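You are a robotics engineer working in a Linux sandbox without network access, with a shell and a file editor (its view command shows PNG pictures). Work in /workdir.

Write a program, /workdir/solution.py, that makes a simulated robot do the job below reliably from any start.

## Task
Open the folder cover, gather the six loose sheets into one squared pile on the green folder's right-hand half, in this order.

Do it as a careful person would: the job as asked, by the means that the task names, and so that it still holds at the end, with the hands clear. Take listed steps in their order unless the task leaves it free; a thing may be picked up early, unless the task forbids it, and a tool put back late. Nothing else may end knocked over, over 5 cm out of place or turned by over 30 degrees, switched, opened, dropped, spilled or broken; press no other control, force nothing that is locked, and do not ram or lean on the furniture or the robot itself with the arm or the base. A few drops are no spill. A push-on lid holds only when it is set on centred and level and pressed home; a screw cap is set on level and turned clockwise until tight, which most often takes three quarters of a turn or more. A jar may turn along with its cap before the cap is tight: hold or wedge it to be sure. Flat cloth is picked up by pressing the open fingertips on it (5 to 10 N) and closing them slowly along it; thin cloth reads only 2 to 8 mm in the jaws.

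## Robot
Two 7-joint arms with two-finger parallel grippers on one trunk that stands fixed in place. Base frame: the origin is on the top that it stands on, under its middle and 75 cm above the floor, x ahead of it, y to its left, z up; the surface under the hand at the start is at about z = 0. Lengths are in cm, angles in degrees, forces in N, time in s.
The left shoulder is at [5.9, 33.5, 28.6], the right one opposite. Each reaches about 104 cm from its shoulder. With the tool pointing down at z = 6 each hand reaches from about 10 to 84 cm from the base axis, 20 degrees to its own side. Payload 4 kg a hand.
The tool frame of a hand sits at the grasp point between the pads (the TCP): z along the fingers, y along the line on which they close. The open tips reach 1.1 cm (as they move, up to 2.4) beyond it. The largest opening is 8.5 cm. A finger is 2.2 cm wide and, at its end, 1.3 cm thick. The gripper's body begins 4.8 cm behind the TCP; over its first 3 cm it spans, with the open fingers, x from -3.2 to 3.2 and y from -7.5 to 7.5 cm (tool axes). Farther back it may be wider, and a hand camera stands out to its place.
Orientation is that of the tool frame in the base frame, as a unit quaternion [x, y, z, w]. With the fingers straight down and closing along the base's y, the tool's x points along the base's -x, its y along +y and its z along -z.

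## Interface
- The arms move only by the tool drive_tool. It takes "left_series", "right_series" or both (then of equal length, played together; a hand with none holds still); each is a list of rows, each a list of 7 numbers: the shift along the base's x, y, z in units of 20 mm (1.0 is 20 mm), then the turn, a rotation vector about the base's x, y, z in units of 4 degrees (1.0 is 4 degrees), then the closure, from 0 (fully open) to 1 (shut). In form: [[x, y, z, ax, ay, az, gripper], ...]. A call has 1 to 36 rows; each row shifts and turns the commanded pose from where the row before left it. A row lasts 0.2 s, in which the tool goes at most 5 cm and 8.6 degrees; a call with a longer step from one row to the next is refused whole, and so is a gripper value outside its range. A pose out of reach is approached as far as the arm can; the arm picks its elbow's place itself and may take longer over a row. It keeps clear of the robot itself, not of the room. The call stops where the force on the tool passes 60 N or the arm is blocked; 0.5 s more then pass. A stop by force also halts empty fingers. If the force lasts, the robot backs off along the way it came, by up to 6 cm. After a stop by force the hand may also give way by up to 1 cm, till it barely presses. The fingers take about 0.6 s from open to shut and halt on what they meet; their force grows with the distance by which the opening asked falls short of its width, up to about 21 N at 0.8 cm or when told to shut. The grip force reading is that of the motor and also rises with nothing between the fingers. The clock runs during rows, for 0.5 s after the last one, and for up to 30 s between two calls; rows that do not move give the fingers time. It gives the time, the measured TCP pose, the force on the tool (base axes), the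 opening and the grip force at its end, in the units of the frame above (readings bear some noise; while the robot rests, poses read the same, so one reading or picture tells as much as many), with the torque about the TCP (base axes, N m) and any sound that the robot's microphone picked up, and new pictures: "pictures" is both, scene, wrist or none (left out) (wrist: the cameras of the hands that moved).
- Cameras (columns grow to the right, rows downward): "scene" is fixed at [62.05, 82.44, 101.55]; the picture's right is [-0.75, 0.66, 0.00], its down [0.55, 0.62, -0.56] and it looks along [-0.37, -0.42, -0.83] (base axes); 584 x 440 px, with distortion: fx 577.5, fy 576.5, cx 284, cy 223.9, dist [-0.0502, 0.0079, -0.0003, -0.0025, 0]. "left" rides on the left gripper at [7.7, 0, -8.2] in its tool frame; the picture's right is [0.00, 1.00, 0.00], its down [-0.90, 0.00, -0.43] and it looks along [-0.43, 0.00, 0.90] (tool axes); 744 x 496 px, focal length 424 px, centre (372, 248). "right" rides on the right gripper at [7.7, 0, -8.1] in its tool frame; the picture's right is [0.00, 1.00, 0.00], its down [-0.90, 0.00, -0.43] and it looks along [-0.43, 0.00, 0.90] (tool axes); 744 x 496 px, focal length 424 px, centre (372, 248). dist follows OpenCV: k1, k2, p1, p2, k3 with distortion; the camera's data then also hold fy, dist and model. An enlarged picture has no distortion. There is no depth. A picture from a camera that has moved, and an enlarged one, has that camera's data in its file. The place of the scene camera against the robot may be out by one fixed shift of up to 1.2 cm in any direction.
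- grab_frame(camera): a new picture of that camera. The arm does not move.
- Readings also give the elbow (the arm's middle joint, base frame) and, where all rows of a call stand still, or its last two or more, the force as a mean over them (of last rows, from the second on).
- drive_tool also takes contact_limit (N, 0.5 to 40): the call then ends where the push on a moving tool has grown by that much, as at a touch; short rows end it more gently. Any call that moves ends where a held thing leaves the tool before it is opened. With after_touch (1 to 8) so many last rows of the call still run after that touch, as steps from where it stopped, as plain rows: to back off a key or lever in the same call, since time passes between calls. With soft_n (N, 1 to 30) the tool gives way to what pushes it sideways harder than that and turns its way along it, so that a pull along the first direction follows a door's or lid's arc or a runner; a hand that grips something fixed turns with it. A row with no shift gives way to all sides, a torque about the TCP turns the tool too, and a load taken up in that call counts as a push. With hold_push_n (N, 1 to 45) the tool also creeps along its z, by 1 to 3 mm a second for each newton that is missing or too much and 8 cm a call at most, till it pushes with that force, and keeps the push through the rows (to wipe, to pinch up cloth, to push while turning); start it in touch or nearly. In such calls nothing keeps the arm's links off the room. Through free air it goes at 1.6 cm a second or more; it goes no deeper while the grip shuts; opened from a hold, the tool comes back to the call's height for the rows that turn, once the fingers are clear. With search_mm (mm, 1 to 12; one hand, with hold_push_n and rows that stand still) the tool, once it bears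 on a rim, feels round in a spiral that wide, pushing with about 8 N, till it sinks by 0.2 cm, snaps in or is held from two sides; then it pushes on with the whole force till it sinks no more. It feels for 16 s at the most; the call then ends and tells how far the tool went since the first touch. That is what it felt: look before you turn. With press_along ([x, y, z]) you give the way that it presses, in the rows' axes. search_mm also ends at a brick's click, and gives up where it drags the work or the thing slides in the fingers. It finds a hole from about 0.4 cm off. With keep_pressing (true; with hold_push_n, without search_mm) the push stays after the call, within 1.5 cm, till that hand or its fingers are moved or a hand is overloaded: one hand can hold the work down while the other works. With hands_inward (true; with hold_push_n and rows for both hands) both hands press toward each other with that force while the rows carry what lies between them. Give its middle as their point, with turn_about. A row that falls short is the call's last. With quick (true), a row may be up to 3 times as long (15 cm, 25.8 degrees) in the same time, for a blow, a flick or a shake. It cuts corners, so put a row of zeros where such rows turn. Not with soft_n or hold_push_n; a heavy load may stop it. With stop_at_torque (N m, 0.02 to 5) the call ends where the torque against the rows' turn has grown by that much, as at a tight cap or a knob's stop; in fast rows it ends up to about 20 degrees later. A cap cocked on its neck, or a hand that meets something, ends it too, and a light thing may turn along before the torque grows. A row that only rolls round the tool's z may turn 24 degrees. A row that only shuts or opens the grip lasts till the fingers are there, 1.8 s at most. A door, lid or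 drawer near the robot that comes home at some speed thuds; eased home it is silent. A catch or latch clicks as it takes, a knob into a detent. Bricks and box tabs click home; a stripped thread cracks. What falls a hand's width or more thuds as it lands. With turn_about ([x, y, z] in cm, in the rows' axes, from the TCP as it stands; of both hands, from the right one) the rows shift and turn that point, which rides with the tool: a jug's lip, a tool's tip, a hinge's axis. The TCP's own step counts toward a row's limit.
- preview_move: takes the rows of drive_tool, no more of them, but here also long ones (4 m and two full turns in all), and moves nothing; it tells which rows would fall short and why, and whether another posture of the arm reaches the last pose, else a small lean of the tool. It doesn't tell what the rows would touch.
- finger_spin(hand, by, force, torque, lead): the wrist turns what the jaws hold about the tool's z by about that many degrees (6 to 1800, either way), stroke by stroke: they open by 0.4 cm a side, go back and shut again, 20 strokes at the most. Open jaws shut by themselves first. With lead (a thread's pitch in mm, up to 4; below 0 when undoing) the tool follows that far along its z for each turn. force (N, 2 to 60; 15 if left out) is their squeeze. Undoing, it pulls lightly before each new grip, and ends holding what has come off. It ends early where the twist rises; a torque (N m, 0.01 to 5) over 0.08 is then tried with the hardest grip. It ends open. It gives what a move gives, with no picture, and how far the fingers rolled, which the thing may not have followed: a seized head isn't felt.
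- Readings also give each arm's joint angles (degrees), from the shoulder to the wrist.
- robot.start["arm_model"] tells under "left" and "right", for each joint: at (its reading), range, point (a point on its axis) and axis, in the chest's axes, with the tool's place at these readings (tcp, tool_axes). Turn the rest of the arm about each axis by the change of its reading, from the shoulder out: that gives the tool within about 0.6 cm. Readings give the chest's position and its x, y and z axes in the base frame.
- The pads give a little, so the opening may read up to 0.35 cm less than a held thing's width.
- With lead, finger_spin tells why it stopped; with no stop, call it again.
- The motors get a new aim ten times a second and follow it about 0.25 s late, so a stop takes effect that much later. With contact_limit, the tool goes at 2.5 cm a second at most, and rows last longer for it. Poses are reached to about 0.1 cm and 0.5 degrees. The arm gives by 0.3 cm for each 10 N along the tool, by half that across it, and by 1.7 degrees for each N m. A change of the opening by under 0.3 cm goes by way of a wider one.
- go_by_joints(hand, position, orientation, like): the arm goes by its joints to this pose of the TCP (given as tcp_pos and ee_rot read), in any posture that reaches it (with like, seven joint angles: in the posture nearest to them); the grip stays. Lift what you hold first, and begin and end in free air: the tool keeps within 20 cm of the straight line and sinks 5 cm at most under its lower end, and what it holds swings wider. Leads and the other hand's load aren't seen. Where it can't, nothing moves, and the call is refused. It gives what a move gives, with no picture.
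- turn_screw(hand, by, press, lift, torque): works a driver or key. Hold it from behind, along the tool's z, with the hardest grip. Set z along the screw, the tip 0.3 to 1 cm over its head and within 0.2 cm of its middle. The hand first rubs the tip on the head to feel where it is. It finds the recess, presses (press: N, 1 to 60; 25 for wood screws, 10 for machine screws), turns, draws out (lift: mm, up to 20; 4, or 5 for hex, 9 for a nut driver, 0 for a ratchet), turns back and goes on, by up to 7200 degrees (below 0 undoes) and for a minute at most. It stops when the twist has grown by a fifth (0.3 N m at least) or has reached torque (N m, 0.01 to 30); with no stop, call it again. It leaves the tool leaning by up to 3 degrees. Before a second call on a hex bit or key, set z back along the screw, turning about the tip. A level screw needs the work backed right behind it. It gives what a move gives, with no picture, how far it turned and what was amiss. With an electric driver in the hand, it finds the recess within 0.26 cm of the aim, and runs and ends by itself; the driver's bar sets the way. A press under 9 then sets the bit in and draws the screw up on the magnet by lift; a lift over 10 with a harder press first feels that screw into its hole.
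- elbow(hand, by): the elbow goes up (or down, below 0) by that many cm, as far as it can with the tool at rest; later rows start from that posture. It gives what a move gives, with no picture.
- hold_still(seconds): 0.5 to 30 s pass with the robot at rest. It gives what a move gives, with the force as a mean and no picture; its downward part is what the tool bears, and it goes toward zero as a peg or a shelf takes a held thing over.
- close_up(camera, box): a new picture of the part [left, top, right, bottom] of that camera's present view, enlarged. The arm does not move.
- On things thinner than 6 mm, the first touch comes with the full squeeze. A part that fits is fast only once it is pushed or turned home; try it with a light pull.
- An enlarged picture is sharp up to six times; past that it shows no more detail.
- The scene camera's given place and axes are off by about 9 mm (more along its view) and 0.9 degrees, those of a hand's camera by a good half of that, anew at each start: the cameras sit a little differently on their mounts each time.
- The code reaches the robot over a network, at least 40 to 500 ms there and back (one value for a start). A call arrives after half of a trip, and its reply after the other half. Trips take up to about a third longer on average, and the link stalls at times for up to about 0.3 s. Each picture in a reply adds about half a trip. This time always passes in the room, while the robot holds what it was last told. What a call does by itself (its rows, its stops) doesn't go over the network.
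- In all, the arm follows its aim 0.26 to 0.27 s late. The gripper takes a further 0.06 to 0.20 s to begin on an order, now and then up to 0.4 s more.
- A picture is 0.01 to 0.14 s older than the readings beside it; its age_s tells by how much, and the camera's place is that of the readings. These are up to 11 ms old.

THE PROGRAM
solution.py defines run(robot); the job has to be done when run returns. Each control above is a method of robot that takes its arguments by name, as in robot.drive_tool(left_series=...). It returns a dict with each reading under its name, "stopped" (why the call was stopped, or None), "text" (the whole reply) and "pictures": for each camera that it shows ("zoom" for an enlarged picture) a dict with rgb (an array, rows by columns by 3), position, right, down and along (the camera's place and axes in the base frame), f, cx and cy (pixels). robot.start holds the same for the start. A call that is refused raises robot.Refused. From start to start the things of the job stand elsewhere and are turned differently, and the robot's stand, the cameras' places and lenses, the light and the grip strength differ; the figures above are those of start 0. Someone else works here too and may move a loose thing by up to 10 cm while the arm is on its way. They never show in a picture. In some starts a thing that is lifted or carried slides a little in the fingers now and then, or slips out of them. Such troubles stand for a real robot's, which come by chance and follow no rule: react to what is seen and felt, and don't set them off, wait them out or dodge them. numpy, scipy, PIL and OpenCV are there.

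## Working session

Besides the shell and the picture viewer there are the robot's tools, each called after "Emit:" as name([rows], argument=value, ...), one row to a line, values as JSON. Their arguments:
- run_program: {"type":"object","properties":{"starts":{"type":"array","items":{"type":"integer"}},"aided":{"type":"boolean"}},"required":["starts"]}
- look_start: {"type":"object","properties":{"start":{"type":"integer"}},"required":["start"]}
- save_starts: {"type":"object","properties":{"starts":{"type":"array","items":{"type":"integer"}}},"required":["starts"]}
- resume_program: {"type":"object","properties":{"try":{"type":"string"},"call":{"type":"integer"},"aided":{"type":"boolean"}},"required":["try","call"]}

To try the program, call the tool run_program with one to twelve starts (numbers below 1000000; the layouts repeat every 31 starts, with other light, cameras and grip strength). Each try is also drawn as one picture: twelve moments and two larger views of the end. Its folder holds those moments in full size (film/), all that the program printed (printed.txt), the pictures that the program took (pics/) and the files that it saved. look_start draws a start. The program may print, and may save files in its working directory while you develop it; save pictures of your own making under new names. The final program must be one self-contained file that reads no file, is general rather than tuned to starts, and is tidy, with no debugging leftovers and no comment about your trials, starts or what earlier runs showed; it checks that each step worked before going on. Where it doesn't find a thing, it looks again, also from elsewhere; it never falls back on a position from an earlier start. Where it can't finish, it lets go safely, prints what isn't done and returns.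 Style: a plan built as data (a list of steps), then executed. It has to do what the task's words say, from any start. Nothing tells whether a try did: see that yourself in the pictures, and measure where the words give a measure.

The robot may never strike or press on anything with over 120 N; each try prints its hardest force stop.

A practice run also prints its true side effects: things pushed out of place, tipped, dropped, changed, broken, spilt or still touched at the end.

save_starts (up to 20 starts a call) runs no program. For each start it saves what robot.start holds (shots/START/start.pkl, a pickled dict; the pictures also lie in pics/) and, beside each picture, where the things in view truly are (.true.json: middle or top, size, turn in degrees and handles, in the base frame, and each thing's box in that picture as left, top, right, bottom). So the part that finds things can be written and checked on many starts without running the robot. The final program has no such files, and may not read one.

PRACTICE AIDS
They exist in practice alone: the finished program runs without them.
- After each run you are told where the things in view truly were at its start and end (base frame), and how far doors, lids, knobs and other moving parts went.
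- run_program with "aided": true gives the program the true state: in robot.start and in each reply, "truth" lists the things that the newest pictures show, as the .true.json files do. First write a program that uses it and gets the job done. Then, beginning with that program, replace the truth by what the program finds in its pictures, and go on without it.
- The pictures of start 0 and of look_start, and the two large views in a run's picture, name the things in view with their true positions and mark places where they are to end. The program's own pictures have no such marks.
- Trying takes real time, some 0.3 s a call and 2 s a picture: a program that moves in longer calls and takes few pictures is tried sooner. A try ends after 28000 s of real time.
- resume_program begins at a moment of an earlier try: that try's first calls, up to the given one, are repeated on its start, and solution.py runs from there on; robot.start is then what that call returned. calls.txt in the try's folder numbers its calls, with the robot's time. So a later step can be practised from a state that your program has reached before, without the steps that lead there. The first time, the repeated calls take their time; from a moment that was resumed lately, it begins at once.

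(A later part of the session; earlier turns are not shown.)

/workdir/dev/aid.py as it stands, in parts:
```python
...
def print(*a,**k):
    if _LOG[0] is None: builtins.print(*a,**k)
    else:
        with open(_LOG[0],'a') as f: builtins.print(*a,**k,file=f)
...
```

Emit:
run_program(starts=[0,25,1,3,4,6,13,28], aided=true)

```text
start 0: the program ran to its end; ended at 376 s after 171 calls; force stops 0; side effects: none; picture: runs/025_start0/film.png
truly, at the start (base frame, cm): folder cover middle [22.9, 60.3, 0.4], turned to -0.3 degrees (shut 0.0, open 180.0); sheet of paper middle [42.8, 31.5, 0.0]; sheet of paper middle [46.6, 16.7, 0.0]; sheet of paper middle [47.9, -4.7, 0.0]; sheet of paper middle [48.2, 5.4, 0.1]; sheet of paper middle [38.0, 23.5, 0.1]; sheet of paper middle [37.9, 2.8, 0.1]; green folder middle [22.3, 60.6, 0.3], turned 154.0 degrees; right monitor screen middle [42.0, -24.8, 25.2], turned to 1.6 degrees (shut 0.0, open 12.0); right monitor dimmer key middle [24.7, -21.9, 11.8], slid to -0.0 (shut 0.0, open 0.2); right monitor brighter key middle [22.5, -21.8, 11.7], slid to -0.0 (shut 0.0, open 0.2); right monitor power key middle [19.9, -21.7, 11.6], slid to -0.0 (shut 0.0, open 0.2); left monitor screen middle [63.6, 65.4, 25.3], turned to 0.0 degrees (shut 0.0, open 12.0)
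truly, at the end (base frame, cm): folder cover middle [35.0, 49.4, 0.3], turned to 179.0 degrees (shut 0.0, open 180.0); sheet of paper middle [34.6, 20.3, 0.0]; sheet of paper middle [35.0, 26.3, 0.2]; sheet of paper middle [35.0, 26.3, 0.2]; sheet of paper middle [35.0, 26.3, 0.2]; sheet of paper middle [35.0, 26.3, 0.3]; sheet of paper middle [35.0, 26.4, 0.3]; green folder middle [34.9, 25.5, 0.3], turned -90.0 degrees; right monitor power key middle [21.4, -19.1, 9.1], slid to -0.0 (shut 0.0, open 0.2); right monitor brighter key middle [23.9, -19.5, 9.3], slid to -0.0 (shut 0.0, open 0.2); right monitor dimmer key middle [26.1, -19.9, 9.5], slid to -0.0 (shut 0.0, open 0.2); left monitor power key middle [62.6, 42.7, 12.5], slid to -0.0 (shut 0.0, open 0.2); left monitor brighter key middle [62.4, 45.3, 12.5], slid to -0.0 (shut 0.0, open 0.2); left monitor dimmer key middle [62.3, 47.5, 12.5], slid to -0.0 (shut 0.0, open 0.2); left mouse right button middle [64.0, 47.6, 2.2], slid to -0.0 (shut 0.0, open 0.1); left mouse wheel middle [65.0, 46.3, 1.9], turned to 0.0 degrees (shut 0.0, open 360.0)
truly, parts that move: folder cover turns from 0 (shut) to 180 (open) degrees: -0.3 at the start, -0.3 to -0.3 on the way, -0.3 at the end; right monitor screen turns from 0 (shut) to 12 (open) degrees: 1.6 at the start, 1.6 to 1.6 on the way, 1.6 at the end; right monitor dimmer key slides from 0 (shut) to 2 (open) mm: -0 at the start, -0 to -0 on the way, -0 at the end; right monitor brighter key slides from 0 (shut) to 2 (open) mm: -0 at the start, -0 to -0 on the way, -0 at the end; right monitor power key slides from 0 (shut) to 2 (open) mm: -0 at the start, -0 to -0 on the way, -0 at the end; left monitor screen turns from 0 (shut) to 12 (open) degrees: 0 at the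 start, 0 to 0 on the way, 0 at the end; right mouse right button slides from 0 (shut) to 1 (open) mm: -0 at the start, -0 to -0 on the way, -0 at the end; right mouse wheel turns from 0 (shut) to 360 (open) degrees: 0 at the start, 0 to 0 on the way, 0 at the end
log 0

start 25: the program ran to its end; ended at 371 s after 170 calls; force stops 0; side effects: none; picture: runs/025_start25/film.png
truly, at the start (base frame, cm): folder cover middle [22.5, 59.9, 0.4], turned to -0.3 degrees (shut 0.0, open 180.0); sheet of paper middle [42.8, 31.5, 0.0]; sheet of paper middle [46.6, 16.7, 0.0]; sheet of paper middle [47.9, -4.7, 0.0]; sheet of paper middle [48.2, 5.4, 0.1]; sheet of paper middle [38.0, 23.5, 0.1]; sheet of paper middle [37.9, 2.8, 0.1]; green folder middle [22.5, 59.3, 0.3], turned -91.0 degrees; right monitor screen middle [42.0, -24.8, 25.2], turned to 1.6 degrees (shut 0.0, open 12.0); right monitor tilt joint middle [41.8, -27.7, 26.2], turned to 0.0 degrees (shut -5.0, open 22.0); right monitor height slide middle [43.0, -29.6, 26.2], slid to 4.67 (shut 0.0, open 10.0)
truly, at the end (base frame, cm): folder cover middle [34.0, 48.7, 0.3], turned to 179.0 degrees (shut 0.0, open 180.0); sheet of paper middle [34.1, 24.6, 0.1]; sheet of paper middle [34.0, 24.7, 0.2]; sheet of paper middle [34.1, 24.6, 0.3]; sheet of paper middle [34.1, 24.7, 0.3]; sheet of paper middle [34.1, 24.7, 0.3]; sheet of paper middle [34.0, 24.7, 0.4]; green folder middle [34.0, 24.7, 0.3], turned -90.0 degrees; left monitor power key middle [62.6, 42.7, 12.5], slid to -0.0 (shut 0.0, open 0.2); left monitor brighter key middle [62.4, 45.3, 12.5], slid to -0.0 (shut 0.0, open 0.2); left monitor dimmer key middle [62.3, 47.5, 12.5], slid to -0.0 (shut 0.0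, open 0.2); left mouse right button middle [64.0, 47.6, 2.2], slid to -0.0 (shut 0.0, open 0.1); left mouse wheel middle [65.0, 46.3, 1.9], turned to 0.0 degrees (shut 0.0, open 360.0); left mouse left button middle [66.6, 46.0, 2.2], slid to -0.0 (shut 0.0, open 0.1); left computer mouse middle [66.8, 49.0, 1.6], turned -123.0 degrees; alt key middle [70.1, 43.1, 4.1], slid to -0.0 (shut 0.0, open 0.3)
truly, parts that move: folder cover turns from 0 (shut) to 180 (open) degrees: -0.3 at the start, -0.3 to -0.3 on the way, -0.3 at the end; right monitor screen turns from 0 (shut) to 12 (open) degrees: 1.6 at the start, 1.6 to 1.6 on the way, 1.6 at the end; right monitor tilt joint turns from -5 (shut) to 22 (open) degrees: 0 at the start, 0 to 0 on the way, 0 at the end; right monitor height slide slides from 0 (shut) to 100 (open) mm: 46.7 at the start, 46.7 to 46.7 on the way, 46.7 at the end; right mouse right button slides from 0 (shut) to 1 (open) mm: -0 at the start, -0 to -0 on the way, -0 at the end; keypad dot key slides from 0 (shut) to 3 (open) mm: -0 at the start, -0 to -0 on the way, -0 at the end; keypad enter key slides from 0 (shut) to 3 (open) mm: -0 at the start, -0 to -0 on the way, -0 at the end; left monitor power key slides from 0 (shut) to 2 (open) mm: -0 at the start, -0 to -0 on the way, -0 at the end
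log 3

start 1: the program ran to its end; ended at 404 s after 177 calls; force stops 2, the hardest at 77 N; side effects: none; picture: runs/025_start1/film.png
truly, at the start (base frame, cm): folder cover middle [23.6, 63.9, 0.4], turned to -0.3 degrees (shut 0.0, open 180.0); sheet of paper middle [47.8, 36.5, 0.0]; sheet of paper middle [51.6, 21.7, 0.0]; sheet of paper middle [52.9, 0.3, 0.0]; sheet of paper middle [53.2, 10.4, 0.1]; sheet of paper middle [43.0, 28.5, 0.1]; sheet of paper middle [42.9, 7.8, 0.1]; green folder middle [23.1, 63.7, 0.3], turned -163.0 degrees; right monitor screen middle [47.0, -19.8, 25.2], turned to 1.6 degrees (shut 0.0, open 12.0); right monitor tilt joint middle [46.8, -22.7, 26.2], turned to 0.0 degrees (shut -5.0, open 22.0); right monitor dimmer key middle [29.7, -16.9, 11.8], slid to -0.0 (shut 0.0, open 0.2); right monitor brighter key middle [27.5, -16.8, 11.7], slid to -0.0 (shut 0.0, open 0.2); right monitor height slide middle [48.0, -24.6, 26.2], slid to 4.67 (shut 0.0, open 10.0); right monitor middle [48.2, -21.9, 17.3], turned 177.0 degrees; paper clip middle [50.3, -16.2, 1.2], turned 177.0 degrees; right mouse cord middle [42.0, -21.4, 1.3]
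truly, at the end (base frame, cm): folder cover middle [33.5, 29.1, 0.4], turned to -0.3 degrees (shut 0.0, open 180.0); sheet of paper middle [33.4, 30.4, 0.5]; sheet of paper middle [33.4, 30.3, 0.6]; sheet of paper middle [33.4, 30.3, 0.6]; sheet of paper middle [33.4, 30.4, 0.6]; sheet of paper middle [33.4, 30.4, 0.7]; sheet of paper middle [33.4, 30.4, 0.7]; green folder middle [33.5, 28.5, 0.3], turned -93.0 degrees; left mouse right button middle [69.0, 52.6, 2.2], slid to -0.0 (shut 0.0, open 0.1); left mouse wheel middle [70.0, 51.3, 1.9], turned to 0.0 degrees (shut 0.0, open 360.0); left mouse left button middle [71.6, 51.0, 2.2], slid to -0.0 (shut 0.0, open 0.1); left computer mouse middle [71.8, 54.0, 1.6], turned -123.0 degrees; fn key middle [75.1, 50.5, 4.1], slid to -0.0 (shut 0.0, open 0.3); alt key middle [75.1, 48.1, 4.1], slid to -0.0 (shut 0.0, open 0.3); ctrl key middle [75.1, 52.9, 4.1], slid to -0.0 (shut 0.0, open 0.3); space key middle [75.1, 41.1, 4.1], slid to -0.0 (shut 0.0, open 0.3)
truly, parts that move: folder cover turns from 0 (shut) to 180 (open) degrees: -0.3 at the start, -0.3 to -0.3 on the way, -0.3 at the end; right monitor screen turns from 0 (shut) to 12 (open) degrees: 1.6 at the start, 1.6 to 1.6 on the way, 1.6 at the end; right monitor tilt joint turns from -5 (shut) to 22 (open) degrees: 0 at the start, 0 to 0 on the way, 0 at the end; right monitor dimmer key slides from 0 (shut) to 2 (open) mm: -0 at the start, -0 to -0 on the way, -0 at the end; right monitor brighter key slides from 0 (shut) to 2 (open) mm: -0 at the start, -0 to -0 on the way, -0 at the end; right monitor height slide slides from 0 (shut) to 100 (open) mm: 46.7 at the start, 46.7 to 46.7 on the way, 46.7 at the end; right mouse right button slides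 from 0 (shut) to 1 (open) mm: -0 at the start, -0 to -0 on the way, -0 at the end; right mouse wheel turns from 0 (shut) to 360 (open) degrees: 0 at the start, 0 to 0 on the way, 0 at the end
log 6

start 3: the program ran to its end; ended at 389 s after 173 calls; force stops 1, the hardest at 60 N; side effects: none; picture: runs/025_start3/film.png
truly, at the start (base frame, cm): folder cover middle [29.8, 63.0, 0.4], turned to -0.3 degrees (shut 0.0, open 180.0); sheet of paper middle [47.8, 36.5, 0.0]; sheet of paper middle [51.6, 21.7, 0.0]; sheet of paper middle [52.9, 0.3, 0.0]; sheet of paper middle [53.2, 10.4, 0.1]; sheet of paper middle [43.0, 28.5, 0.1]; sheet of paper middle [42.9, 7.8, 0.1]; green folder middle [29.3, 63.3, 0.3], turned 155.0 degrees; right monitor screen middle [47.0, -19.8, 25.2], turned to 1.6 degrees (shut 0.0, open 12.0); right monitor dimmer key middle [29.7, -16.9, 11.8], slid to -0.0 (shut 0.0, open 0.2); right monitor brighter key middle [27.5, -16.8, 11.7], slid to -0.0 (shut 0.0, open 0.2); right monitor power key middle [24.9, -16.7, 11.6], slid to -0.0 (shut 0.0, open 0.2); right monitor middle [48.2, -21.9, 17.3], turned 177.0 degrees; paper clip middle [50.3, -16.2, 1.2], turned 177.0 degrees; right mouse cord middle [42.0, -21.4, 1.3]; right mouse right button middle [54.4, -21.3, 3.3], slid to -0.0 (shut 0.0, open 0.1)
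truly, at the end (base frame, cm): folder cover middle [35.0, 51.4, 0.3], turned to 179.0 degrees (shut 0.0, open 180.0); sheet of paper middle [33.1, 26.8, 0.4]; sheet of paper middle [32.4, 27.3, 0.5]; sheet of paper middle [32.4, 27.4, 0.5]; sheet of paper middle [32.5, 27.7, 0.6]; sheet of paper middle [32.5, 27.9, 0.6]; sheet of paper middle [32.3, 28.2, 0.7]; green folder middle [32.6, 27.6, 0.3], turned -96.0 degrees; right monitor power key middle [24.9, -16.7, 11.6], slid to -0.0 (shut 0.0, open 0.2); right monitor brighter key middle [27.5, -16.8, 11.7], slid to -0.0 (shut 0.0, open 0.2); right monitor dimmer key middle [29.7, -16.9, 11.8], slid to -0.0 (shut 0.0, open 0.2); left monitor power key middle [67.6, 47.7, 12.5], slid to -0.0 (shut 0.0, open 0.2); left monitor brighter key middle [67.4, 50.3, 12.5], slid to -0.0 (shut 0.0, open 0.2); left monitor dimmer key middle [67.3, 52.5, 12.5], slid to -0.0 (shut 0.0, open 0.2); left mouse right button middle [69.0, 52.6, 2.2], slid to -0.0 (shut 0.0, open 0.1); left mouse wheel middle [70.0, 51.3, 1.9], turned to 0.0 degrees (shut 0.0, open 360.0)
truly, parts that move: folder cover turns from 0 (shut) to 180 (open) degrees: -0.3 at the start, -0.3 to -0.3 on the way, -0.3 at the end; right monitor screen turns from 0 (shut) to 12 (open) degrees: 1.6 at the start, 1.6 to 1.6 on the way, 1.6 at the end; right monitor dimmer key slides from 0 (shut) to 2 (open) mm: -0 at the start, -0 to -0 on the way, -0 at the end; right monitor brighter key slides from 0 (shut) to 2 (open) mm: -0 at the start, -0 to -0 on the way, -0 at the end; right monitor power key slides from 0 (shut) to 2 (open) mm: -0 at the start, -0 to -0 on the way, -0 at the end; right mouse right button slides from 0 (shut) to 1 (open) mm: -0 at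 the start, -0 to -0 on the way, -0 at the end; right mouse left button slides from 0 (shut) to 1 (open) mm: -0 at the start, -0 to -0 on the way, -0 at the end; left monitor power key slides from 0 (shut) to 2 (open) mm: -0 at the start, -0 to -0 on the way, -0 at the end
log 5

start 4: the program ran to its end; ended at 334 s after 158 calls; force stops 1, the hardest at 60 N; side effects: none; picture: runs/025_start4/film.png
truly, at the start (base frame, cm): folder cover middle [34.2, 66.5, 0.4], turned to -0.3 degrees (shut 0.0, open 180.0); sheet of paper middle [47.8, 36.5, 0.0]; sheet of paper middle [51.6, 21.7, 0.0]; sheet of paper middle [52.9, 0.3, 0.0]; sheet of paper middle [53.2, 10.4, 0.1]; sheet of paper middle [43.0, 28.5, 0.1]; sheet of paper middle [42.9, 7.8, 0.1]; green folder middle [34.8, 66.3, 0.3], turned -25.0 degrees; right monitor screen middle [47.0, -19.8, 25.2], turned to 1.6 degrees (shut 0.0, open 12.0); right monitor dimmer key middle [29.7, -16.9, 11.8], slid to -0.0 (shut 0.0, open 0.2); right monitor brighter key middle [27.5, -16.8, 11.7], slid to -0.0 (shut 0.0, open 0.2); right monitor power key middle [24.9, -16.7, 11.6], slid to -0.0 (shut 0.0, open 0.2); right monitor middle [48.2, -21.9, 17.3], turned 177.0 degrees; left monitor power key middle [67.6, 47.7, 12.5], slid to -0.0 (shut 0.0, open 0.2); left monitor brighter key middle [67.4, 50.3, 12.5], slid to -0.0 (shut 0.0, open 0.2); left monitor screen middle [68.6, 70.4, 25.3], turned to 0.0 degrees (shut 0.0, open 12.0)
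truly, at the end (base frame, cm): folder cover middle [39.9, 65.3, 0.3], turned to 179.0 degrees (shut 0.0, open 180.0); sheet of paper middle [33.5, 41.9, 0.1]; sheet of paper middle [33.4, 41.8, 0.2]; sheet of paper middle [33.4, 41.9, 0.2]; sheet of paper middle [33.4, 42.0, 0.2]; sheet of paper middle [33.4, 42.0, 0.3]; sheet of paper middle [33.4, 42.1, 0.3]; green folder middle [33.4, 42.2, 0.3], turned -106.0 degrees; left monitor dimmer key middle [67.3, 52.5, 12.5], slid to -0.0 (shut 0.0, open 0.2); left monitor brighter key middle [67.4, 50.3, 12.5], slid to -0.0 (shut 0.0, open 0.2); left monitor power key middle [67.6, 47.7, 12.5], slid to -0.0 (shut 0.0, open 0.2); left mouse right button middle [69.0, 52.6, 2.2], slid to -0.0 (shut 0.0, open 0.1); left mouse wheel middle [70.0, 51.3, 1.9], turned to 0.0 degrees (shut 0.0, open 360.0); left computer mouse middle [71.8, 54.0, 1.6], turned -123.0 degrees; left mouse left button middle [71.6, 51.0, 2.2], slid to -0.0 (shut 0.0, open 0.1); ctrl key middle [75.1, 52.9, 4.1], slid to -0.0 (shut 0.0, open 0.3)
truly, parts that move: folder cover turns from 0 (shut) to 180 (open) degrees: -0.3 at the start, -0.3 to -0.3 on the way, -0.3 at the end; right monitor screen turns from 0 (shut) to 12 (open) degrees: 1.6 at the start, 1.6 to 1.6 on the way, 1.6 at the end; right monitor dimmer key slides from 0 (shut) to 2 (open) mm: -0 at the start, -0 to -0 on the way, -0 at the end; right monitor brighter key slides from 0 (shut) to 2 (open) mm: -0 at the start, -0 to -0 on the way, -0 at the end; right monitor power key slides from 0 (shut) to 2 (open) mm: -0 at the start, -0 to -0 on the way, -0 at the end; left monitor power key slides from 0 (shut) to 2 (open) mm: -0 at the start, -0 to -0 on the way, -0 at the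 end; left monitor brighter key slides from 0 (shut) to 2 (open) mm: -0 at the start, -0 to -0 on the way, -0 at the end; left monitor screen turns from 0 (shut) to 12 (open) degrees: 0 at the start, 0 to 0 on the way, 0 at the end
log 4

start 6: the program ran to its end; ended at 369 s after 157 calls; force stops 0; side effects: none; picture: runs/025_start6/film.png
truly, at the start (base frame, cm): folder cover middle [32.6, 37.4, 0.4], turned to -0.3 degrees (shut 0.0, open 180.0); sheet of paper middle [42.8, 11.5, 0.0]; sheet of paper middle [46.6, -3.3, 0.0]; sheet of paper middle [47.9, -24.7, 0.0]; sheet of paper middle [48.2, -14.6, 0.1]; sheet of paper middle [38.0, 3.5, 0.1]; sheet of paper middle [37.9, -17.2, 0.1]; green folder middle [32.1, 37.8, 0.3], turned 149.0 degrees; left monitor screen middle [63.5, 45.4, 25.3], turned to 0.0 degrees (shut 0.0, open 12.0); left monitor power key middle [62.6, 22.7, 12.5], slid to -0.0 (shut 0.0, open 0.2); left monitor tilt joint middle [66.5, 45.6, 26.2], turned to 1.7 degrees (shut -5.0, open 22.0); left monitor brighter key middle [62.4, 25.3, 12.5], slid to -0.0 (shut 0.0, open 0.2); left monitor dimmer key middle [62.3, 27.5, 12.5], slid to -0.0 (shut 0.0, open 0.2); left monitor height slide middle [69.2, 46.1, 26.3], slid to 4.82 (shut 0.0, open 10.0); left key middle [70.1, -0.7, 4.1], slid to -0.0 (shut 0.0, open 0.3); right ctrl key middle [70.1, 1.9, 4.1], slid to -0.0 (shut 0.0, open 0.3)
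truly, at the end (base frame, cm): folder cover middle [33.7, 42.7, 0.4], turned to -0.3 degrees (shut 0.0, open 180.0); sheet of paper middle [33.5, 37.4, 0.5]; sheet of paper middle [33.6, 39.0, 0.5]; sheet of paper middle [33.9, 39.8, 0.6]; sheet of paper middle [33.9, 39.9, 0.6]; sheet of paper middle [33.8, 40.6, 0.7]; sheet of paper middle [33.7, 41.0, 0.7]; left monitor middle [67.5, 44.7, 17.3], turned -76.0 degrees; left monitor screen middle [63.9, 43.4, 25.1], turned to -0.2 degrees (shut 0.0, open 12.0); left monitor tilt joint middle [66.7, 44.1, 26.2], turned to -1.3 degrees (shut -5.0, open 22.0); left monitor height slide middle [69.3, 45.1, 26.2], slid to 4.66 (shut 0.0, open 10.0); left mouse right button middle [63.9, 27.0, 2.2], slid to -0.0 (shut 0.0, open 0.1); left computer mouse middle [66.8, 28.1, 1.6], turned -130.0 degrees; left mouse wheel middle [64.7, 25.6, 1.9], turned to 0.0 degrees (shut 0.0, open 360.0); left mouse left button middle [66.2, 25.1, 2.2], slid to -0.0 (shut 0.0, open 0.1); ctrl key middle [70.1, 27.9, 4.1], slid to -0.0 (shut 0.0, open 0.3)
truly, parts that move: folder cover turns from 0 (shut) to 180 (open) degrees: -0.3 at the start, -0.3 to -0.3 on the way, -0.3 at the end; left monitor screen turns from 0 (shut) to 12 (open) degrees: 0 at the start, 0 to 0 on the way, 0 at the end; left monitor power key slides from 0 (shut) to 2 (open) mm: -0 at the start, -0 to -0 on the way, -0 at the end; left monitor tilt joint turns from -5 (shut) to 22 (open) degrees: 1.7 at the start, 1.7 to 1.7 on the way, 1.7 at the end; left monitor brighter key slides from 0 (shut) to 2 (open) mm: -0 at the start, -0 to -0 on the way, -0 at the end; left monitor dimmer key slides from 0 (shut) to 2 (open) mm: -0 at the start, -0 to -0 on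 the way, -0 at the end; left monitor height slide slides from 0 (shut) to 100 (open) mm: 48.2 at the start, 46.6 to 48.2 on the way, 46.6 at the end; left key slides from 0 (shut) to 3 (open) mm: -0 at the start, -0 to -0 on the way, -0 at the end
log 1

start 13: the program ran to its end; ended at 378 s after 165 calls; force stops 0; side effects: none; picture: runs/025_start13/film.png
truly, at the start (base frame, cm): folder cover middle [31.8, 39.6, 0.4], turned to -0.3 degrees (shut 0.0, open 180.0); sheet of paper middle [42.8, 11.5, 0.0]; sheet of paper middle [46.6, -3.3, 0.0]; sheet of paper middle [47.9, -24.7, 0.0]; sheet of paper middle [48.2, -14.6, 0.1]; sheet of paper middle [38.0, 3.5, 0.1]; sheet of paper middle [37.9, -17.2, 0.1]; green folder middle [32.2, 40.1, 0.3], turned 45.0 degrees; left monitor screen middle [63.5, 45.4, 25.3], turned to 0.0 degrees (shut 0.0, open 12.0); left monitor tilt joint middle [66.5, 45.6, 26.2], turned to 1.7 degrees (shut -5.0, open 22.0); left monitor height slide middle [69.2, 46.1, 26.3], slid to 4.82 (shut 0.0, open 10.0); left monitor power key middle [62.6, 22.7, 12.5], slid to -0.0 (shut 0.0, open 0.2); left monitor middle [67.3, 46.0, 17.3], turned -87.0 degrees
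truly, at the end (base frame, cm): folder cover middle [38.9, 55.1, 0.3], turned to 179.0 degrees (shut 0.0, open 180.0); sheet of paper middle [33.3, 29.5, 0.2]; sheet of paper middle [33.3, 30.6, 0.2]; sheet of paper middle [33.3, 31.0, 0.3]; sheet of paper middle [33.3, 31.4, 0.3]; sheet of paper middle [33.3, 31.7, 0.4]; sheet of paper middle [30.9, 36.7, 0.4]; green folder middle [32.7, 32.0, 0.3], turned -105.0 degrees; left monitor screen middle [63.8, 43.8, 25.3], turned to -0.4 degrees (shut 0.0, open 12.0); left monitor middle [67.4, 45.0, 17.3], turned -78.0 degrees; left mouse right button middle [64.0, 27.3, 2.2], slid to -0.0 (shut 0.0, open 0.1); left computer mouse middle [66.8, 28.4, 1.6], turned -128.0 degrees; left monitor height slide middle [69.2, 45.3, 26.4], slid to 4.87 (shut 0.0, open 10.0); left mouse left button middle [66.4, 25.4, 2.2], slid to -0.0 (shut 0.0, open 0.1); ctrl key middle [70.1, 27.9, 4.1], slid to -0.0 (shut 0.0, open 0.3); fn key middle [70.1, 25.5, 4.1], slid to -0.0 (shut 0.0, open 0.3)
truly, parts that move: folder cover turns from 0 (shut) to 180 (open) degrees: -0.3 at the start, -0.3 to -0.3 on the way, -0.3 at the end; left monitor screen turns from 0 (shut) to 12 (open) degrees: 0 at the start, 0 to 0 on the way, 0 at the end; left monitor tilt joint turns from -5 (shut) to 22 (open) degrees: 1.7 at the start, 1.7 to 1.7 on the way, 1.7 at the end; left monitor height slide slides from 0 (shut) to 100 (open) mm: 48.2 at the start, 48.2 to 48.7 on the way, 48.7 at the end; left monitor power key slides from 0 (shut) to 2 (open) mm: -0 at the start, -0 to -0 on the way, -0 at the end; right monitor screen turns from 0 (shut) to 12 (open) degrees: 1.6 at the start, 1.6 to 1.6 on the way, 1.6 at the end; keypad enter key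 slides from 0 (shut) to 3 (open) mm: -0 at the start, -0 to -0 on the way, -0 at the end; keypad dot key slides from 0 (shut) to 3 (open) mm: -0 at the start, -0 to -0 on the way, -0 at the end
log 2

start 28: the program ran to its end; ended at 388 s after 175 calls; force stops 0; side effects: none; picture: runs/025_start28/film.png
truly, at the start (base frame, cm): folder cover middle [31.1, 37.6, 0.4], turned to -0.3 degrees (shut 0.0, open 180.0); sheet of paper middle [37.8, 11.5, 0.0]; sheet of paper middle [41.6, -3.3, 0.0]; sheet of paper middle [42.9, -24.7, 0.0]; sheet of paper middle [43.2, -14.6, 0.1]; sheet of paper middle [33.0, 3.5, 0.1]; sheet of paper middle [32.9, -17.2, 0.1]; green folder middle [31.1, 38.2, 0.3], turned 96.0 degrees; left monitor screen middle [58.5, 45.4, 25.3], turned to 0.0 degrees (shut 0.0, open 12.0); left monitor tilt joint middle [61.5, 45.6, 26.2], turned to 1.7 degrees (shut -5.0, open 22.0); left monitor height slide middle [64.2, 46.1, 26.3], slid to 4.82 (shut 0.0, open 10.0); left monitor power key middle [57.6, 22.7, 12.5], slid to -0.0 (shut 0.0, open 0.2); left monitor brighter key middle [57.4, 25.3, 12.5], slid to -0.0 (shut 0.0, open 0.2); left monitor dimmer key middle [57.3, 27.5, 12.5], slid to -0.0 (shut 0.0, open 0.2); left monitor middle [62.3, 46.0, 17.3], turned -87.0 degrees; sym key middle [65.1, 6.6, 4.1], slid to -0.0 (shut 0.0, open 0.3)
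truly, at the end (base frame, cm): folder cover middle [36.6, 60.9, 0.1], turned to 180.0 degrees (shut 0.0, open 180.0); sheet of paper middle [33.2, 31.6, 0.2]; sheet of paper middle [32.8, 37.0, 0.2]; sheet of paper middle [32.7, 37.5, 0.3]; sheet of paper middle [32.5, 38.1, 0.3]; sheet of paper middle [32.4, 38.3, 0.4]; sheet of paper middle [31.7, 40.4, 0.5]; green folder middle [32.6, 37.3, 0.3], turned -100.0 degrees; left monitor screen middle [60.1, 42.9, 24.9], turned to 0.2 degrees (shut 0.0, open 12.0); left monitor middle [63.6, 44.4, 17.3], turned -73.0 degrees; left monitor tilt joint middle [62.9, 43.7, 26.0], turned to -1.2 degrees (shut -5.0, open 22.0); left monitor height slide middle [65.4, 44.9, 25.9], slid to 4.41 (shut 0.0, open 10.0); left mouse right button middle [58.8, 26.7, 2.2], slid to -0.0 (shut 0.0, open 0.1); left computer mouse middle [61.7, 27.4, 1.6], turned -135.0 degrees; left mouse wheel middle [59.5, 25.2, 1.9], turned to 0.0 degrees (shut 0.0, open 360.0); left mouse left button middle [60.9, 24.5, 2.2], slid to -0.0 (shut 0.0, open 0.1)
truly, parts that move: folder cover turns from 0 (shut) to 180 (open) degrees: -0.3 at the start, -0.3 to -0.3 on the way, -0.3 at the end; left monitor screen turns from 0 (shut) to 12 (open) degrees: 0 at the start, 0 to 0 on the way, 0 at the end; left monitor tilt joint turns from -5 (shut) to 22 (open) degrees: 1.7 at the start, 1.7 to 1.7 on the way, 1.7 at the end; left monitor height slide slides from 0 (shut) to 100 (open) mm: 48.2 at the start, 44.1 to 48.2 on the way, 44.1 at the end; left monitor power key slides from 0 (shut) to 2 (open) mm: -0 at the start, -0 to -0 on the way, -0 at the end; left monitor brighter key slides from 0 (shut) to 2 (open) mm: -0 at the start, -0 to -0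 on the way, -0 at the end; left monitor dimmer key slides from 0 (shut) to 2 (open) mm: -0 at the start, -0 to -0 on the way, -0 at the end; sym key slides from 0 (shut) to 3 (open) mm: -0 at the start, -0 to -0 on the way, -0 at the end
log 7
```

```bash
cd /workdir; cat > dev/cl.py <<'EOF'
# compact log view: spreads instead of all sheets
import sys,re,numpy as np
full=sys.argv[1].split(',') if not sys.argv[1].isdigit() else []
for k in [a for a in sys.argv[1:] if a.isdigit()]:
    print('=== log',k)
    for l in open('/workdir/dev/log%s.txt'%k):
        l=l.rstrip()
        if l.startswith('    ') and 'half' not in full or l.startswith('BRUSHED') or l.startswith('minded'): continue
        m=re.findall(r'\((-?[\d.]+) (-?[\d.]+) a(-?[\d.]+) z([-\d.]+)\)',l)
        if m and not any(l.startswith(f) for f in full):
            a=np.array([[float(x) for x in r[:3]]+[float(r[3].split('-')[-1])] for r in m])
            print(l[:l.index('(')],'x %.1f+%.2f y %.1f+%.2f a %.1f..%.1f z%.1f'%(a[:,0].min(),np.ptp(a[:,0]),a[:,1].min(),np.ptp(a[:,1]),a[:,2].min(),a[:,2].max(),a[:,3].max()), '' if len(m)==6 else 'n=%d'%len(m))
        else: print(l[:240])
EOF
python dev/cl.py entered,flat,under,dragged 0 3; python dev/cl.py 6 5 4
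```

```text
=== log 0
{}
start t0  x 37.9+10.30 y -4.7+36.20 a -7.0..12.0 z0.2 
start t0 cover -0.3 base [22.3, 60.6] 154.0 0 FL [-0.7 -0.7 -0.5] FR [ 0.2  0.7 -0.5]
drawn in t24  x 33.5+10.46 y 6.2+27.03 a -7.1..9.9 z0.2 
pressed t49  x 33.4+10.75 y 6.0+10.95 a -7.1..10.9 z0.3 
closed 90/2.5 t68  x 31.0+10.94 y 6.8+5.30 a 0.2..4.9 z0.4 
steered by 112 t100 cover -0.3 base [33.3, 43.3] -101.0 0 FL [ 0.  -0.3  0.2] FR [ 0.4 -0.7  0.2]
in t127 cover -0.3 base [33.8, 44.3] -103.0 0 FL [ 1.  -0.4  4.1] FR [-1.6 -4.3  2.1]
up t130 cover 1.6 base [33.8, 44.3] -103.0 0 FL [-0.1  3.3  3.7] FR [-1.  -3.7  0.2]
70 t145 cover 67.5 base [33.9, 44.8] -104.0 0 FL [-0.5  0.2 -0.1] FR [0.1 0.1 0.8]
open t162 cover 179.0 base [33.5, 43.2] -104.0 0 FL [ 0.2 -0.1  0.7] FR [0.2 0.  0.5]
closed 0/1.8 t180  x 33.9+4.55 y 7.6+5.20 a -1.9..2.3 z0.4 
closed 90/2.5 t204  x 33.8+4.40 y 7.2+5.18 a -2.2..1.7 z0.4 
stroke 90/12 t209  x 31.4+4.45 y 8.1+2.77 a -1.9..0.2 z0.4 
stroke 90/5 t219  x 29.0+4.80 y 9.0+1.15 a -2.3..0.4 z0.3 
stroke 90/1 t224  x 28.1+4.75 y 9.3+0.45 a -1.5..0.8 z0.3 
closed 0/-0.6 t249  x 35.4+0.09 y 9.3+1.10 a -0.4..1.8 z3.4 
closed 90/1.0 t272  x 35.9+0.05 y 9.3+0.95 a 0.0..1.9 z0.3 
stroke 90/0 t276  x 35.8+0.32 y 9.6+0.00 a 0.2..0.2 z0.7 
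free t280  x 35.9+0.30 y 9.6+0.00 a 0.2..0.2 z0.3 
arched t300 F [33.5, 43.2] -104.0  x 10.7+0.03 y -31.9+0.04 a 14.0..14.2 z1.8 
near t303 F [33.5, 43.2] -104.0  x 7.9+0.06 y -26.7+0.04 a 14.2..14.3 z2.8 
entered t306 F [33.6, 45.1] -101.0 (5.81 -24.39 a10.8 z0.0-2.5) (5.81 -24.39 a10.8 z0.0-2.5) (5.81 -24.39 a10.8 z0.1-2.6) (5.80 -24.34 a10.6 z0.1-2.6) (5.81 -24.36 a10.5 z0.2-2.7) (5.79 -24.39 a10.4 z0.2-2.7)
flat t309 F [33.8, 45.3] -100.0 (5.18 -24.47 a10.0 z0.0-0.1) (5.18 -24.47 a10.0 z0.0-0.1) (5.18 -24.47 a10.0 z0.1-0.2) (5.13 -24.48 a10.0 z0.1-0.2) (5.12 -24.46 a9.9 z0.2-0.3) (5.12 -24.46 a9.7 z0.2-0.3)
under t336 F [35.0, 25.6] -90.0 (-0.35 -5.25 a-0.2 z0.0-0.1) (-0.30 -5.25 a-0.2 z0.1-0.6) (-0.30 -5.25 a-0.2 z0.1-0.6) (-0.30 -5.27 a-0.3 z0.1-0.7) (-0.30 -5.27 a-0.3 z0.1-0.7) (-0.35 -5.30 a-0.4 z0.2-0.8)
released t338 F [34.9, 25.5] -90.0  x -0.3+0.05 y -5.2+0.05 a -0.4..0.0 z0.7 
dragged t354 F [34.9, 25.5] -90.0 (-0.25 -5.20 a0.0 z0.0-0.1) (-0.10 0.15 a0.2 z0.1-0.2) (-0.10 0.15 a0.2 z0.2-0.3) (-0.10 0.15 a0.2 z0.2-0.3) (-0.10 0.15 a0.2 z0.3-0.4) (-0.10 0.15 a-0.2 z0.3-0.4)
dragged t369 F [34.9, 25.5] -90.0 (-0.25 -5.20 a0.0 z0.0-0.1) (0.10 0.85 a0.2 z0.1-0.2) (0.05 0.85 a0.2 z0.2-0.3) (0.05 0.85 a0.2 z0.2-0.3) (0.05 0.85 a0.2 z0.3-0.4) (0.05 0.85 a-0.2 z0.3-0.4)
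end t376 F [34.9, 25.5] -90.0  x -0.2+0.35 y -5.2+6.05 a -0.2..0.2 z0.4 
=== log 3
{'drag': 10}
start t0  x 37.9+10.30 y -4.7+36.20 a -7.0..12.0 z0.2 
start t0 cover -0.3 base [22.5, 59.3] -91.0 0 FL [ 0.5  0.1 -0.6] FR [-0.1 -0.2 -0.6]
drawn in t26  x 33.5+10.40 y 6.3+30.70 a -7.4..10.1 z0.2 
pressed t52  x 33.2+10.78 y 5.7+11.33 a -6.8..9.3 z1.3 
closed 90/2.5 t72  x 31.2+10.68 y 6.9+5.35 a 0.0..9.7 z1.4 
steered by -12 t94 cover -0.3 base [33.0, 43.0] -102.0 0 FL [ 0.5  0.  -0.3] FR [ 0.7 -0.1 -0.3]
in t120 cover -0.3 base [33.5, 44.0] -104.0 0 FL [0.2 1.6 4.4] FR [-1.2 -5.5  2.2]
up t123 cover 1.5 base [33.5, 44.1] -104.0 0 FL [0.7 2.  4. ] FR [-1.  -5.2 -0.6]
70 t138 cover 66.8 base [33.6, 44.4] -105.0 0 FL [ 1.3 -0.3 -0.7] FR [ 0.2 -0.7 -0.6]
open t154 cover 179.0 base [33.1, 42.6] -105.0 0 FL [-0.6 -0.7  0.1] FR [ 0.4 -0.3  0.3]
closed 0/1.8 t173  x 34.0+4.40 y 7.7+5.40 a -1.9..7.8 z1.5 
closed 90/2.5 t198  x 33.4+4.20 y 7.1+5.20 a -1.2..8.1 z0.8 
stroke 90/12 t203  x 32.1+4.60 y 8.4+2.50 a -1.7..8.9 z0.8 
stroke 90/5 t208  x 31.4+4.67 y 9.2+0.87 a -0.2..5.0 z1.1 
stroke 90/1 t213  x 31.0+4.50 y 9.5+0.30 a 0.0..2.5 z1.1 
closed 0/-0.6 t238  x 36.2+0.10 y 9.6+0.90 a -1.7..1.5 z1.7 
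closed 90/1.0 t263  x 36.0+0.07 y 9.3+0.90 a -0.8..1.5 z0.7 
stroke 90/0 t268  x 35.9+0.10 y 9.5+0.10 a -0.5..0.2 z1.1 
free t271  x 36.0+0.07 y 9.5+0.10 a -0.6..0.2 z0.8 
arched t292 F [33.1, 42.6] -105.0  x 11.5+0.04 y -31.1+0.06 a 14.6..15.2 z2.1 
near t295 F [33.1, 42.6] -105.0  x 8.4+0.06 y -27.1+0.10 a 14.6..15.2 z2.9 
entered t298 F [33.1, 42.6] -105.0 (7.00 -22.35 a14.6 z0.0-2.5) (7.00 -22.25 a14.6 z0.1-2.6) (7.00 -22.25 a14.6 z0.1-2.7) (7.04 -22.23 a14.2 z0.1-2.9) (7.00 -22.25 a14.6 z0.1-2.9) (6.98 -22.20 a14.8 z0.2-3.0)
flat t301 F [33.1, 42.6] -105.0 (6.84 -22.03 a15.2 z0.0-0.7) (6.80 -21.99 a15.0 z0.1-0.7) (6.84 -22.03 a15.2 z0.1-0.8) (6.81 -21.94 a14.8 z0.1-0.8) (6.84 -22.03 a15.2 z0.1-0.9) (6.81 -21.94 a15.2 z0.2-0.9)
under t329 F [34.0, 24.7] -90.0 (0.02 -5.12 a0.1 z0.0-0.6) (0.02 -5.05 a0.2 z0.1-0.7) (0.02 -5.10 a0.0 z0.1-0.7) (0.05 -5.05 a-0.2 z0.1-0.8) (0.02 -5.05 a0.2 z0.1-0.8) (0.02 -5.05 a0.2 z0.2-0.8)
released t331 F [34.0, 24.7] -90.0  x -0.0+0.05 y -5.2+0.15 a -0.3..0.2 z0.8 
dragged t348 F [34.0, 24.7] -90.0 (0.05 -0.10 a0.0 z0.1-0.2) (0.02 -0.02 a-0.1 z0.1-0.7) (0.05 -0.10 a0.0 z0.2-0.7) (0.05 0.00 a-0.4 z0.2-0.8) (0.05 0.00 a0.0 z0.3-0.8) (0.05 0.00 a0.0 z0.3-0.8)
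dragged t364 F [34.0, 24.7] -90.0 (0.05 -0.05 a-0.2 z0.1-0.2) (0.02 0.00 a0.0 z0.1-0.7) (0.05 -0.05 a-0.2 z0.2-0.7) (0.10 0.00 a-0.4 z0.2-0.8) (0.05 0.00 a0.0 z0.3-0.8) (0.05 0.00 a0.0 z0.3-0.8)
end t371 F [34.0, 24.7] -90.0  x 0.0+0.08 y -0.1+0.05 a -0.4..0.0 z0.8 
=== log 6
{'drag': 6, 'lean': 3}
start t0  x 42.9+10.30 y 0.3+36.20 a -7.0..12.0 z0.2 
start t0 cover -0.3 base [23.1, 63.7] -163.0 0 FL [ 0.  -0.1  0.4] FR [0.  1.1 0.1]
drawn in t27  x 34.5+12.70 y 10.9+29.42 a -11.6..1.9 z0.2 
pressed t53  x 32.6+14.45 y 10.9+9.45 a -9.5..2.1 z0.3 
closed 90/2.5 t74  x 32.0+14.12 y 8.7+4.05 a -8.1..1.7 z0.3 
steered by 69 t104 cover -0.3 base [32.8, 42.9] -99.0 0 FL [-1.1 -0.1 -0.1] FR [-0.1  0.4 -0.6]
in t130 cover -0.3 base [33.2, 43.9] -101.0 0 FL [-0.7  0.6  5.1] FR [-1.2 -5.2  3.7]
up t133 cover 1.5 base [33.2, 43.9] -101.0 0 FL [0.1 1.3 4.6] FR [-0.5 -3.7  0.3]
70 t150 cover -0.3 base [33.2, 43.9] -100.0 0 FL [-0.6  0.   0.1] FR [-0.3  1.5 -0.1]
open t165 cover -0.3 base [33.2, 43.9] -100.0 0 FL [ 0.  -0.4  1.1] FR [0.3 0.1 0.2]
closed 0/1.8 t185  x 33.9+4.50 y 8.2+4.10 a -6.0..1.4 z0.3 
closed 90/2.5 t210  x 33.9+4.45 y 8.2+4.10 a -5.9..1.4 z0.3 
stroke 90/12 t215  x 33.8+4.85 y 8.7+2.50 a -0.4..5.6 z0.4 
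stroke 90/5 t220  x 32.8+5.00 y 9.6+1.05 a -0.2..4.6 z0.5 
stroke 90/1 t226  x 31.7+4.95 y 9.9+0.35 a -0.6..2.1 z0.3 
closed 0/-0.6 t251  x 36.1+0.20 y 10.2+1.10 a -0.4..1.8 z1.8 
closed 90/1.0 t276  x 35.7+0.15 y 9.8+1.10 a -0.8..1.4 z0.3 
stroke 90/0 t281  x 35.9+0.30 y 9.8+0.12 a -1.2..0.2 z0.5 
free t284  x 35.9+0.30 y 9.8+0.20 a -1.2..0.3 z0.3 
arched t305 F [33.2, 43.9] -100.0  x 8.7+0.04 y -33.0+0.21 a 8.8..10.2 z2.3 
near t309 F [33.2, 43.9] -100.0  x 6.9+0.02 y -26.6+0.25 a 8.8..10.0 z3.1 
entered t314 F [32.9, 45.5] -97.0  x 5.5+0.04 y -23.9+0.15 a 6.2..7.0 z3.0 
flat t317 F [32.9, 45.6] -97.0  x 5.5+0.07 y -23.9+0.17 a 6.2..7.0 z0.3 
under t345 F [32.9, 45.6] -97.0  x 5.6+0.04 y -23.8+0.15 a 6.0..6.7 z1.1 
released t348 F [32.9, 45.6] -97.0  x 5.5+0.07 y -24.1+0.15 a 6.4..7.2 z1.2 
SHORT  ['right hand out of reach, approached as far as the arm can: row 1 (row 1: joint 4 at its end (1 is at the shoulder); short by 0.5 cm and 0.0 degrees)'] {'right': array([ 31. ,  36.2,   1.8, -95.7,   0.4,  -0.1,   0. ])}
SHORT  ['right hand out of reach, approached as far as the arm can: row 2 (row 2: joint 4 at its end (1 is at the shoulder); short by 2.3 cm and 0.0 degrees)'] {'left': array([  38. ,   61.5,    8.2, -277.4,   -0.3,   -0.2,    0. ]), 'right
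dragged t374 F [33.5, 28.5] -93.0  x -0.7+0.05 y 11.3+0.15 a -2.8..-2.2 z0.8 
REFUSED left [  37.36   44.82    9.   -273.      0.      0.      0.  ] it found no way there; nothing moved
SHORT stopped in row 5 (left hand): the force on the tool passed its limit at 77 N (the readings are from after the stop) (hand on the other arm); the comma ['left hand out of reach, approached as far as the arm can: row 5 (row 5: the arm w
SHORT stopped in row 4 (left hand): the force on the tool passed its limit at 65 N (the readings are from after the stop) (hand on the other arm); the comma ['left hand out of reach, approached as far as the arm can: row 3 (row 3: the arm w
REFUSED right [ 31.09  36.09   9.   -95.34   0.     0.     0.  ] it found no way there; nothing moved
SHORT  ['right hand out of reach, approached as far as the arm can: row 1 (row 1: joint 4 at its end (1 is at the shoulder); short by 1.1 cm and 1.0 degrees)'] {'right': array([ 33.6,  39.6,   3.3, -98.5,   8.1,  -1.8,   0. ])}
dragged t396 F [33.5, 28.5] -93.0  x -0.2+0.05 y 1.8+0.15 a -0.9..-0.2 z1.2 
end t404 F [33.5, 28.5] -93.0  x -0.2+0.05 y 1.8+0.15 a -0.9..-0.2 z1.2 
=== log 5
{'drag': 2}
start t0  x 42.9+10.30 y 0.3+36.20 a -7.0..12.0 z0.2 
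start t0 cover -0.3 base [29.3, 63.3] 155.0 0 FL [-1.1 -0.1  0.2] FR [-0.5  0.3  0.5]
drawn in t36  x 34.5+14.55 y 11.3+25.15 a -13.1..9.5 z0.3 
pressed t61  x 34.1+14.92 y 11.5+10.23 a -9.2..8.1 z0.4 
closed 90/2.5 t81  x 32.9+13.88 y 8.2+4.42 a -8.8..3.4 z0.5 
steered by 111 t115 cover -0.3 base [33.0, 43.4] -100.0 0 FL [ 0.5 -0.1  0.9] FR [ 0.1 -0.5  0.4]
in t142 cover -0.3 base [33.5, 44.4] -102.0 0 FL [0.2 1.3 5.3] FR [-2.5 -5.1  3. ]
up t144 cover 1.6 base [33.5, 44.5] -102.0 0 FL [1.1 2.4 3.9] FR [-1.8 -4.4  0.2]
70 t160 cover 67.9 base [33.4, 44.7] -103.0 0 FL [ 0.2 -0.6 -0.8] FR [-0.8 -0.2 -0.2]
open t175 cover 179.0 base [33.0, 43.2] -103.0 0 FL [ 0.4 -0.5 -0.1] FR [-0.2  1.1 -0.5]
closed 0/1.8 t194  x 34.0+4.45 y 7.2+4.90 a -5.6..4.8 z0.4 
closed 90/2.5 t219  x 34.1+4.40 y 7.5+4.85 a -5.8..4.5 z0.4 
stroke 90/12 t224  x 34.8+4.75 y 8.8+2.65 a -0.4..1.5 z0.4 
stroke 90/5 t230  x 34.9+4.55 y 9.4+0.95 a -0.4..0.6 z0.4 
STOP stopped in row 7 (left hand): the force on the tool passed its limit at 60 N (the readings are from after the stop); the commanded pose is now the mea [] {'left': array([  35.9,   22.4,    2.4, -270.3,   -1.6,   -0.2,    0. ]), 'right'
stroke 90/1 t233  x 34.9+4.55 y 9.4+0.95 a -0.4..0.6 z0.4 
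closed 0/-0.6 t256  x 36.1+0.03 y 9.2+1.00 a -0.2..0.2 z0.9 
closed 90/1.0 t281  x 36.0+0.05 y 9.3+1.02 a -0.1..0.2 z0.4 
stroke 90/0 t286  x 36.2+0.13 y 10.0+0.05 a 0.0..0.4 z0.5 
free t289  x 36.2+0.15 y 10.0+0.05 a 0.0..0.4 z0.4 
arched t309 F [33.0, 43.2] -103.0  x 10.9+0.06 y -31.6+0.05 a 12.8..13.2 z2.1 
near t313 F [33.0, 43.2] -103.0  x 7.9+0.03 y -26.9+0.10 a 12.6..13.0 z3.0 
entered t316 F [33.0, 43.2] -103.0  x 6.6+0.05 y -22.0+0.06 a 12.8..13.0 z2.9 
flat t319 F [33.0, 43.2] -103.0  x 6.5+0.02 y -21.9+0.08 a 12.8..13.1 z1.0 
under t346 F [32.4, 26.9] -98.0  x 3.7+1.35 y -7.6+1.18 a -5.1..4.6 z5.4 
released t348 F [32.6, 27.6] -96.0  x 3.1+0.88 y -8.2+1.44 a -11.6..0.3 z2.0 
dragged t367 F [32.6, 27.6] -96.0  x -0.3+0.99 y -0.8+1.30 a -7.8..3.0 z1.5 
dragged t382 F [32.6, 27.6] -96.0  x -0.3+0.94 y -0.8+1.36 a -7.6..2.6 z1.5 
end t388 F [32.6, 27.6] -96.0  x -0.3+0.94 y -0.8+1.36 a -7.6..2.6 z1.5 
=== log 4
{'under': False, 'drag': 6, 'grab': (4, 6)}
start t0  x 42.9+10.30 y 0.3+36.20 a -7.0..12.0 z0.2 
start t0 cover -0.3 base [34.8, 66.3] -25.0 0 FL [0.2 0.4 0.3] FR [-0.5 -0.3 -0.6]
drawn in t22  x 34.1+13.42 y 11.4+26.48 a -12.3..6.7 z0.2 
pressed t45  x 33.1+14.44 y 11.3+11.63 a -12.2..6.3 z0.3 
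closed 90/2.5 t65  x 31.3+14.72 y 8.3+4.50 a -16.1..0.4 z0.4 
steered by -81 t95 cover -0.3 base [33.2, 43.1] -102.0 0 FL [0.5 0.1 0.2] FR [ 0.6 -0.5  0.5]
in t120 cover -0.3 base [33.7, 44.0] -104.0 0 FL [-0.1  0.8  3.9] FR [-0.9 -3.9  1.8]
up t122 cover 1.6 base [33.8, 44.1] -104.0 0 FL [-1.3  0.4  8.1] FR [-0.5 -3.6  0.1]
70 t136 cover 67.4 base [33.7, 44.4] -105.0 0 FL [ 0.4  0.4 -0.7] FR [ 0.5 -0.5 -0.2]
open t150 cover 179.0 base [33.2, 43.2] -105.0 0 FL [0.2 0.3 1.7] FR [ 0.3 -0.2 -0.1]
closed 0/1.8 t168  x 33.8+4.70 y 8.4+4.55 a -13.9..0.6 z0.3 
closed 90/2.5 t192  x 33.8+4.75 y 8.1+4.52 a -13.1..1.4 z0.3 
stroke 90/12 t197  x 33.4+5.35 y 8.6+2.55 a -10.9..1.0 z0.4 
stroke 90/5 t201  x 32.8+5.90 y 9.4+0.85 a -5.1..1.3 z1.0 
STOP stopped in row 7 (right hand): the force on the tool passed its limit at 60 N (the readings are from after the stop); the commanded pose is now the me [] {'left': array([35.7, 22.4,  2.2, 89.8, -1.3, -0. ,  0. ]), 'right': array([ 35.7
stroke 90/1 t204  x 32.7+6.00 y 9.4+0.90 a -5.2..1.2 z0.3 
closed 0/-0.6 t227  x 36.1+0.18 y 9.1+0.90 a -4.7..0.8 z2.5 
closed 90/1.0 t248  x 35.8+0.35 y 9.4+0.85 a -3.8..0.4 z0.3 
stroke 90/0 t253  x 35.4+0.67 y 10.0+0.00 a 0.4..0.6 z0.8 
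free t255  x 35.4+0.62 y 10.0+0.00 a 0.4..0.4 z0.3 
arched t274 F [33.3, 42.2] -106.0  x 11.4+0.04 y -30.3+0.10 a 16.0..16.4 z1.6 
near t277 F [33.3, 42.2] -106.0  x 8.6+0.03 y -27.2+0.05 a 16.0..16.2 z2.8 
entered t280 F [33.3, 42.2] -106.0  x 7.1+0.04 y -22.6+0.14 a 16.0..16.2 z2.7 
flat t283 F [33.3, 42.2] -106.0  x 7.0+0.03 y -22.4+0.10 a 16.0..16.2 z1.0 
SHORT  ['right hand out of reach, approached as far as the arm can: row 8 (row 8: joint 4 at its end (1 is at the shoulder); short by 0.2 cm and 0.0 degrees)'] {'right': array([  27.8,   37.3,    1.4, -105.7,    0.4,   -0. ,    0. ])}
SHORT  ['right hand out of reach, approached as far as the arm can: row 2 (row 2: joint 4 at its end (1 is at the shoulder); short by 1.9 cm and 0.0 degrees)'] {'left': array([40.7, 57.1,  8.3, 73.5, -0. , -0.4,  0. ]), 'right': array([  27
dragged t314 F [33.4, 42.2] -106.0  x 0.0+0.11 y -0.3+0.21 a -0.4..0.3 z0.4 
REFUSED right [  27.89   37.27    9.   -106.18    0.      0.      0.  ] it found no way there; nothing moved
SHORT  ['right hand out of reach, approached as far as the arm can: row 1 (row 1: joint 4 at its end (1 is at the shoulder); short by 1.9 cm and 1.0 degrees)'] {'right': array([  27.6,   37. ,    7.2, -105.8,    0.7,   -0.2,    0. ])}
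SHORT  ['right hand out of reach, approached as far as the arm can: row 1 (row 1: joint 4 at its end (1 is at the shoulder); short by 0.0 cm and 0.0 degrees)'] {'right': array([  28.1,   37.2,    2. , -106.4,    0.2,    0.1,    0. ])}
SHORT  ['right hand out of reach, approached as far as the arm can: row 1 (row 1: joint 4 at its end (1 is at the shoulder); short by 0.0 cm and 0.0 degrees)'] {'right': array([  28.1,   37.2,    2. , -106.4,    0.1,    0.1,    0. ])}
SHORT  ['right hand out of reach, approached as far as the arm can: row 2 (row 2: joint 4 at its end (1 is at the shoulder); short by 2.5 cm and 0.0 degrees)'] {'left': array([40.9, 57.1,  8.6, 74.1, -0.1,  0.1,  0. ]), 'right': array([  27
dragged t328 F [33.4, 42.2] -106.0  x 0.0+0.13 y -0.3+0.21 a -0.4..0.3 z0.4 
end t334 F [33.4, 42.2] -106.0  x 0.0+0.13 y -0.3+0.21 a -0.4..0.3 z0.4 
```

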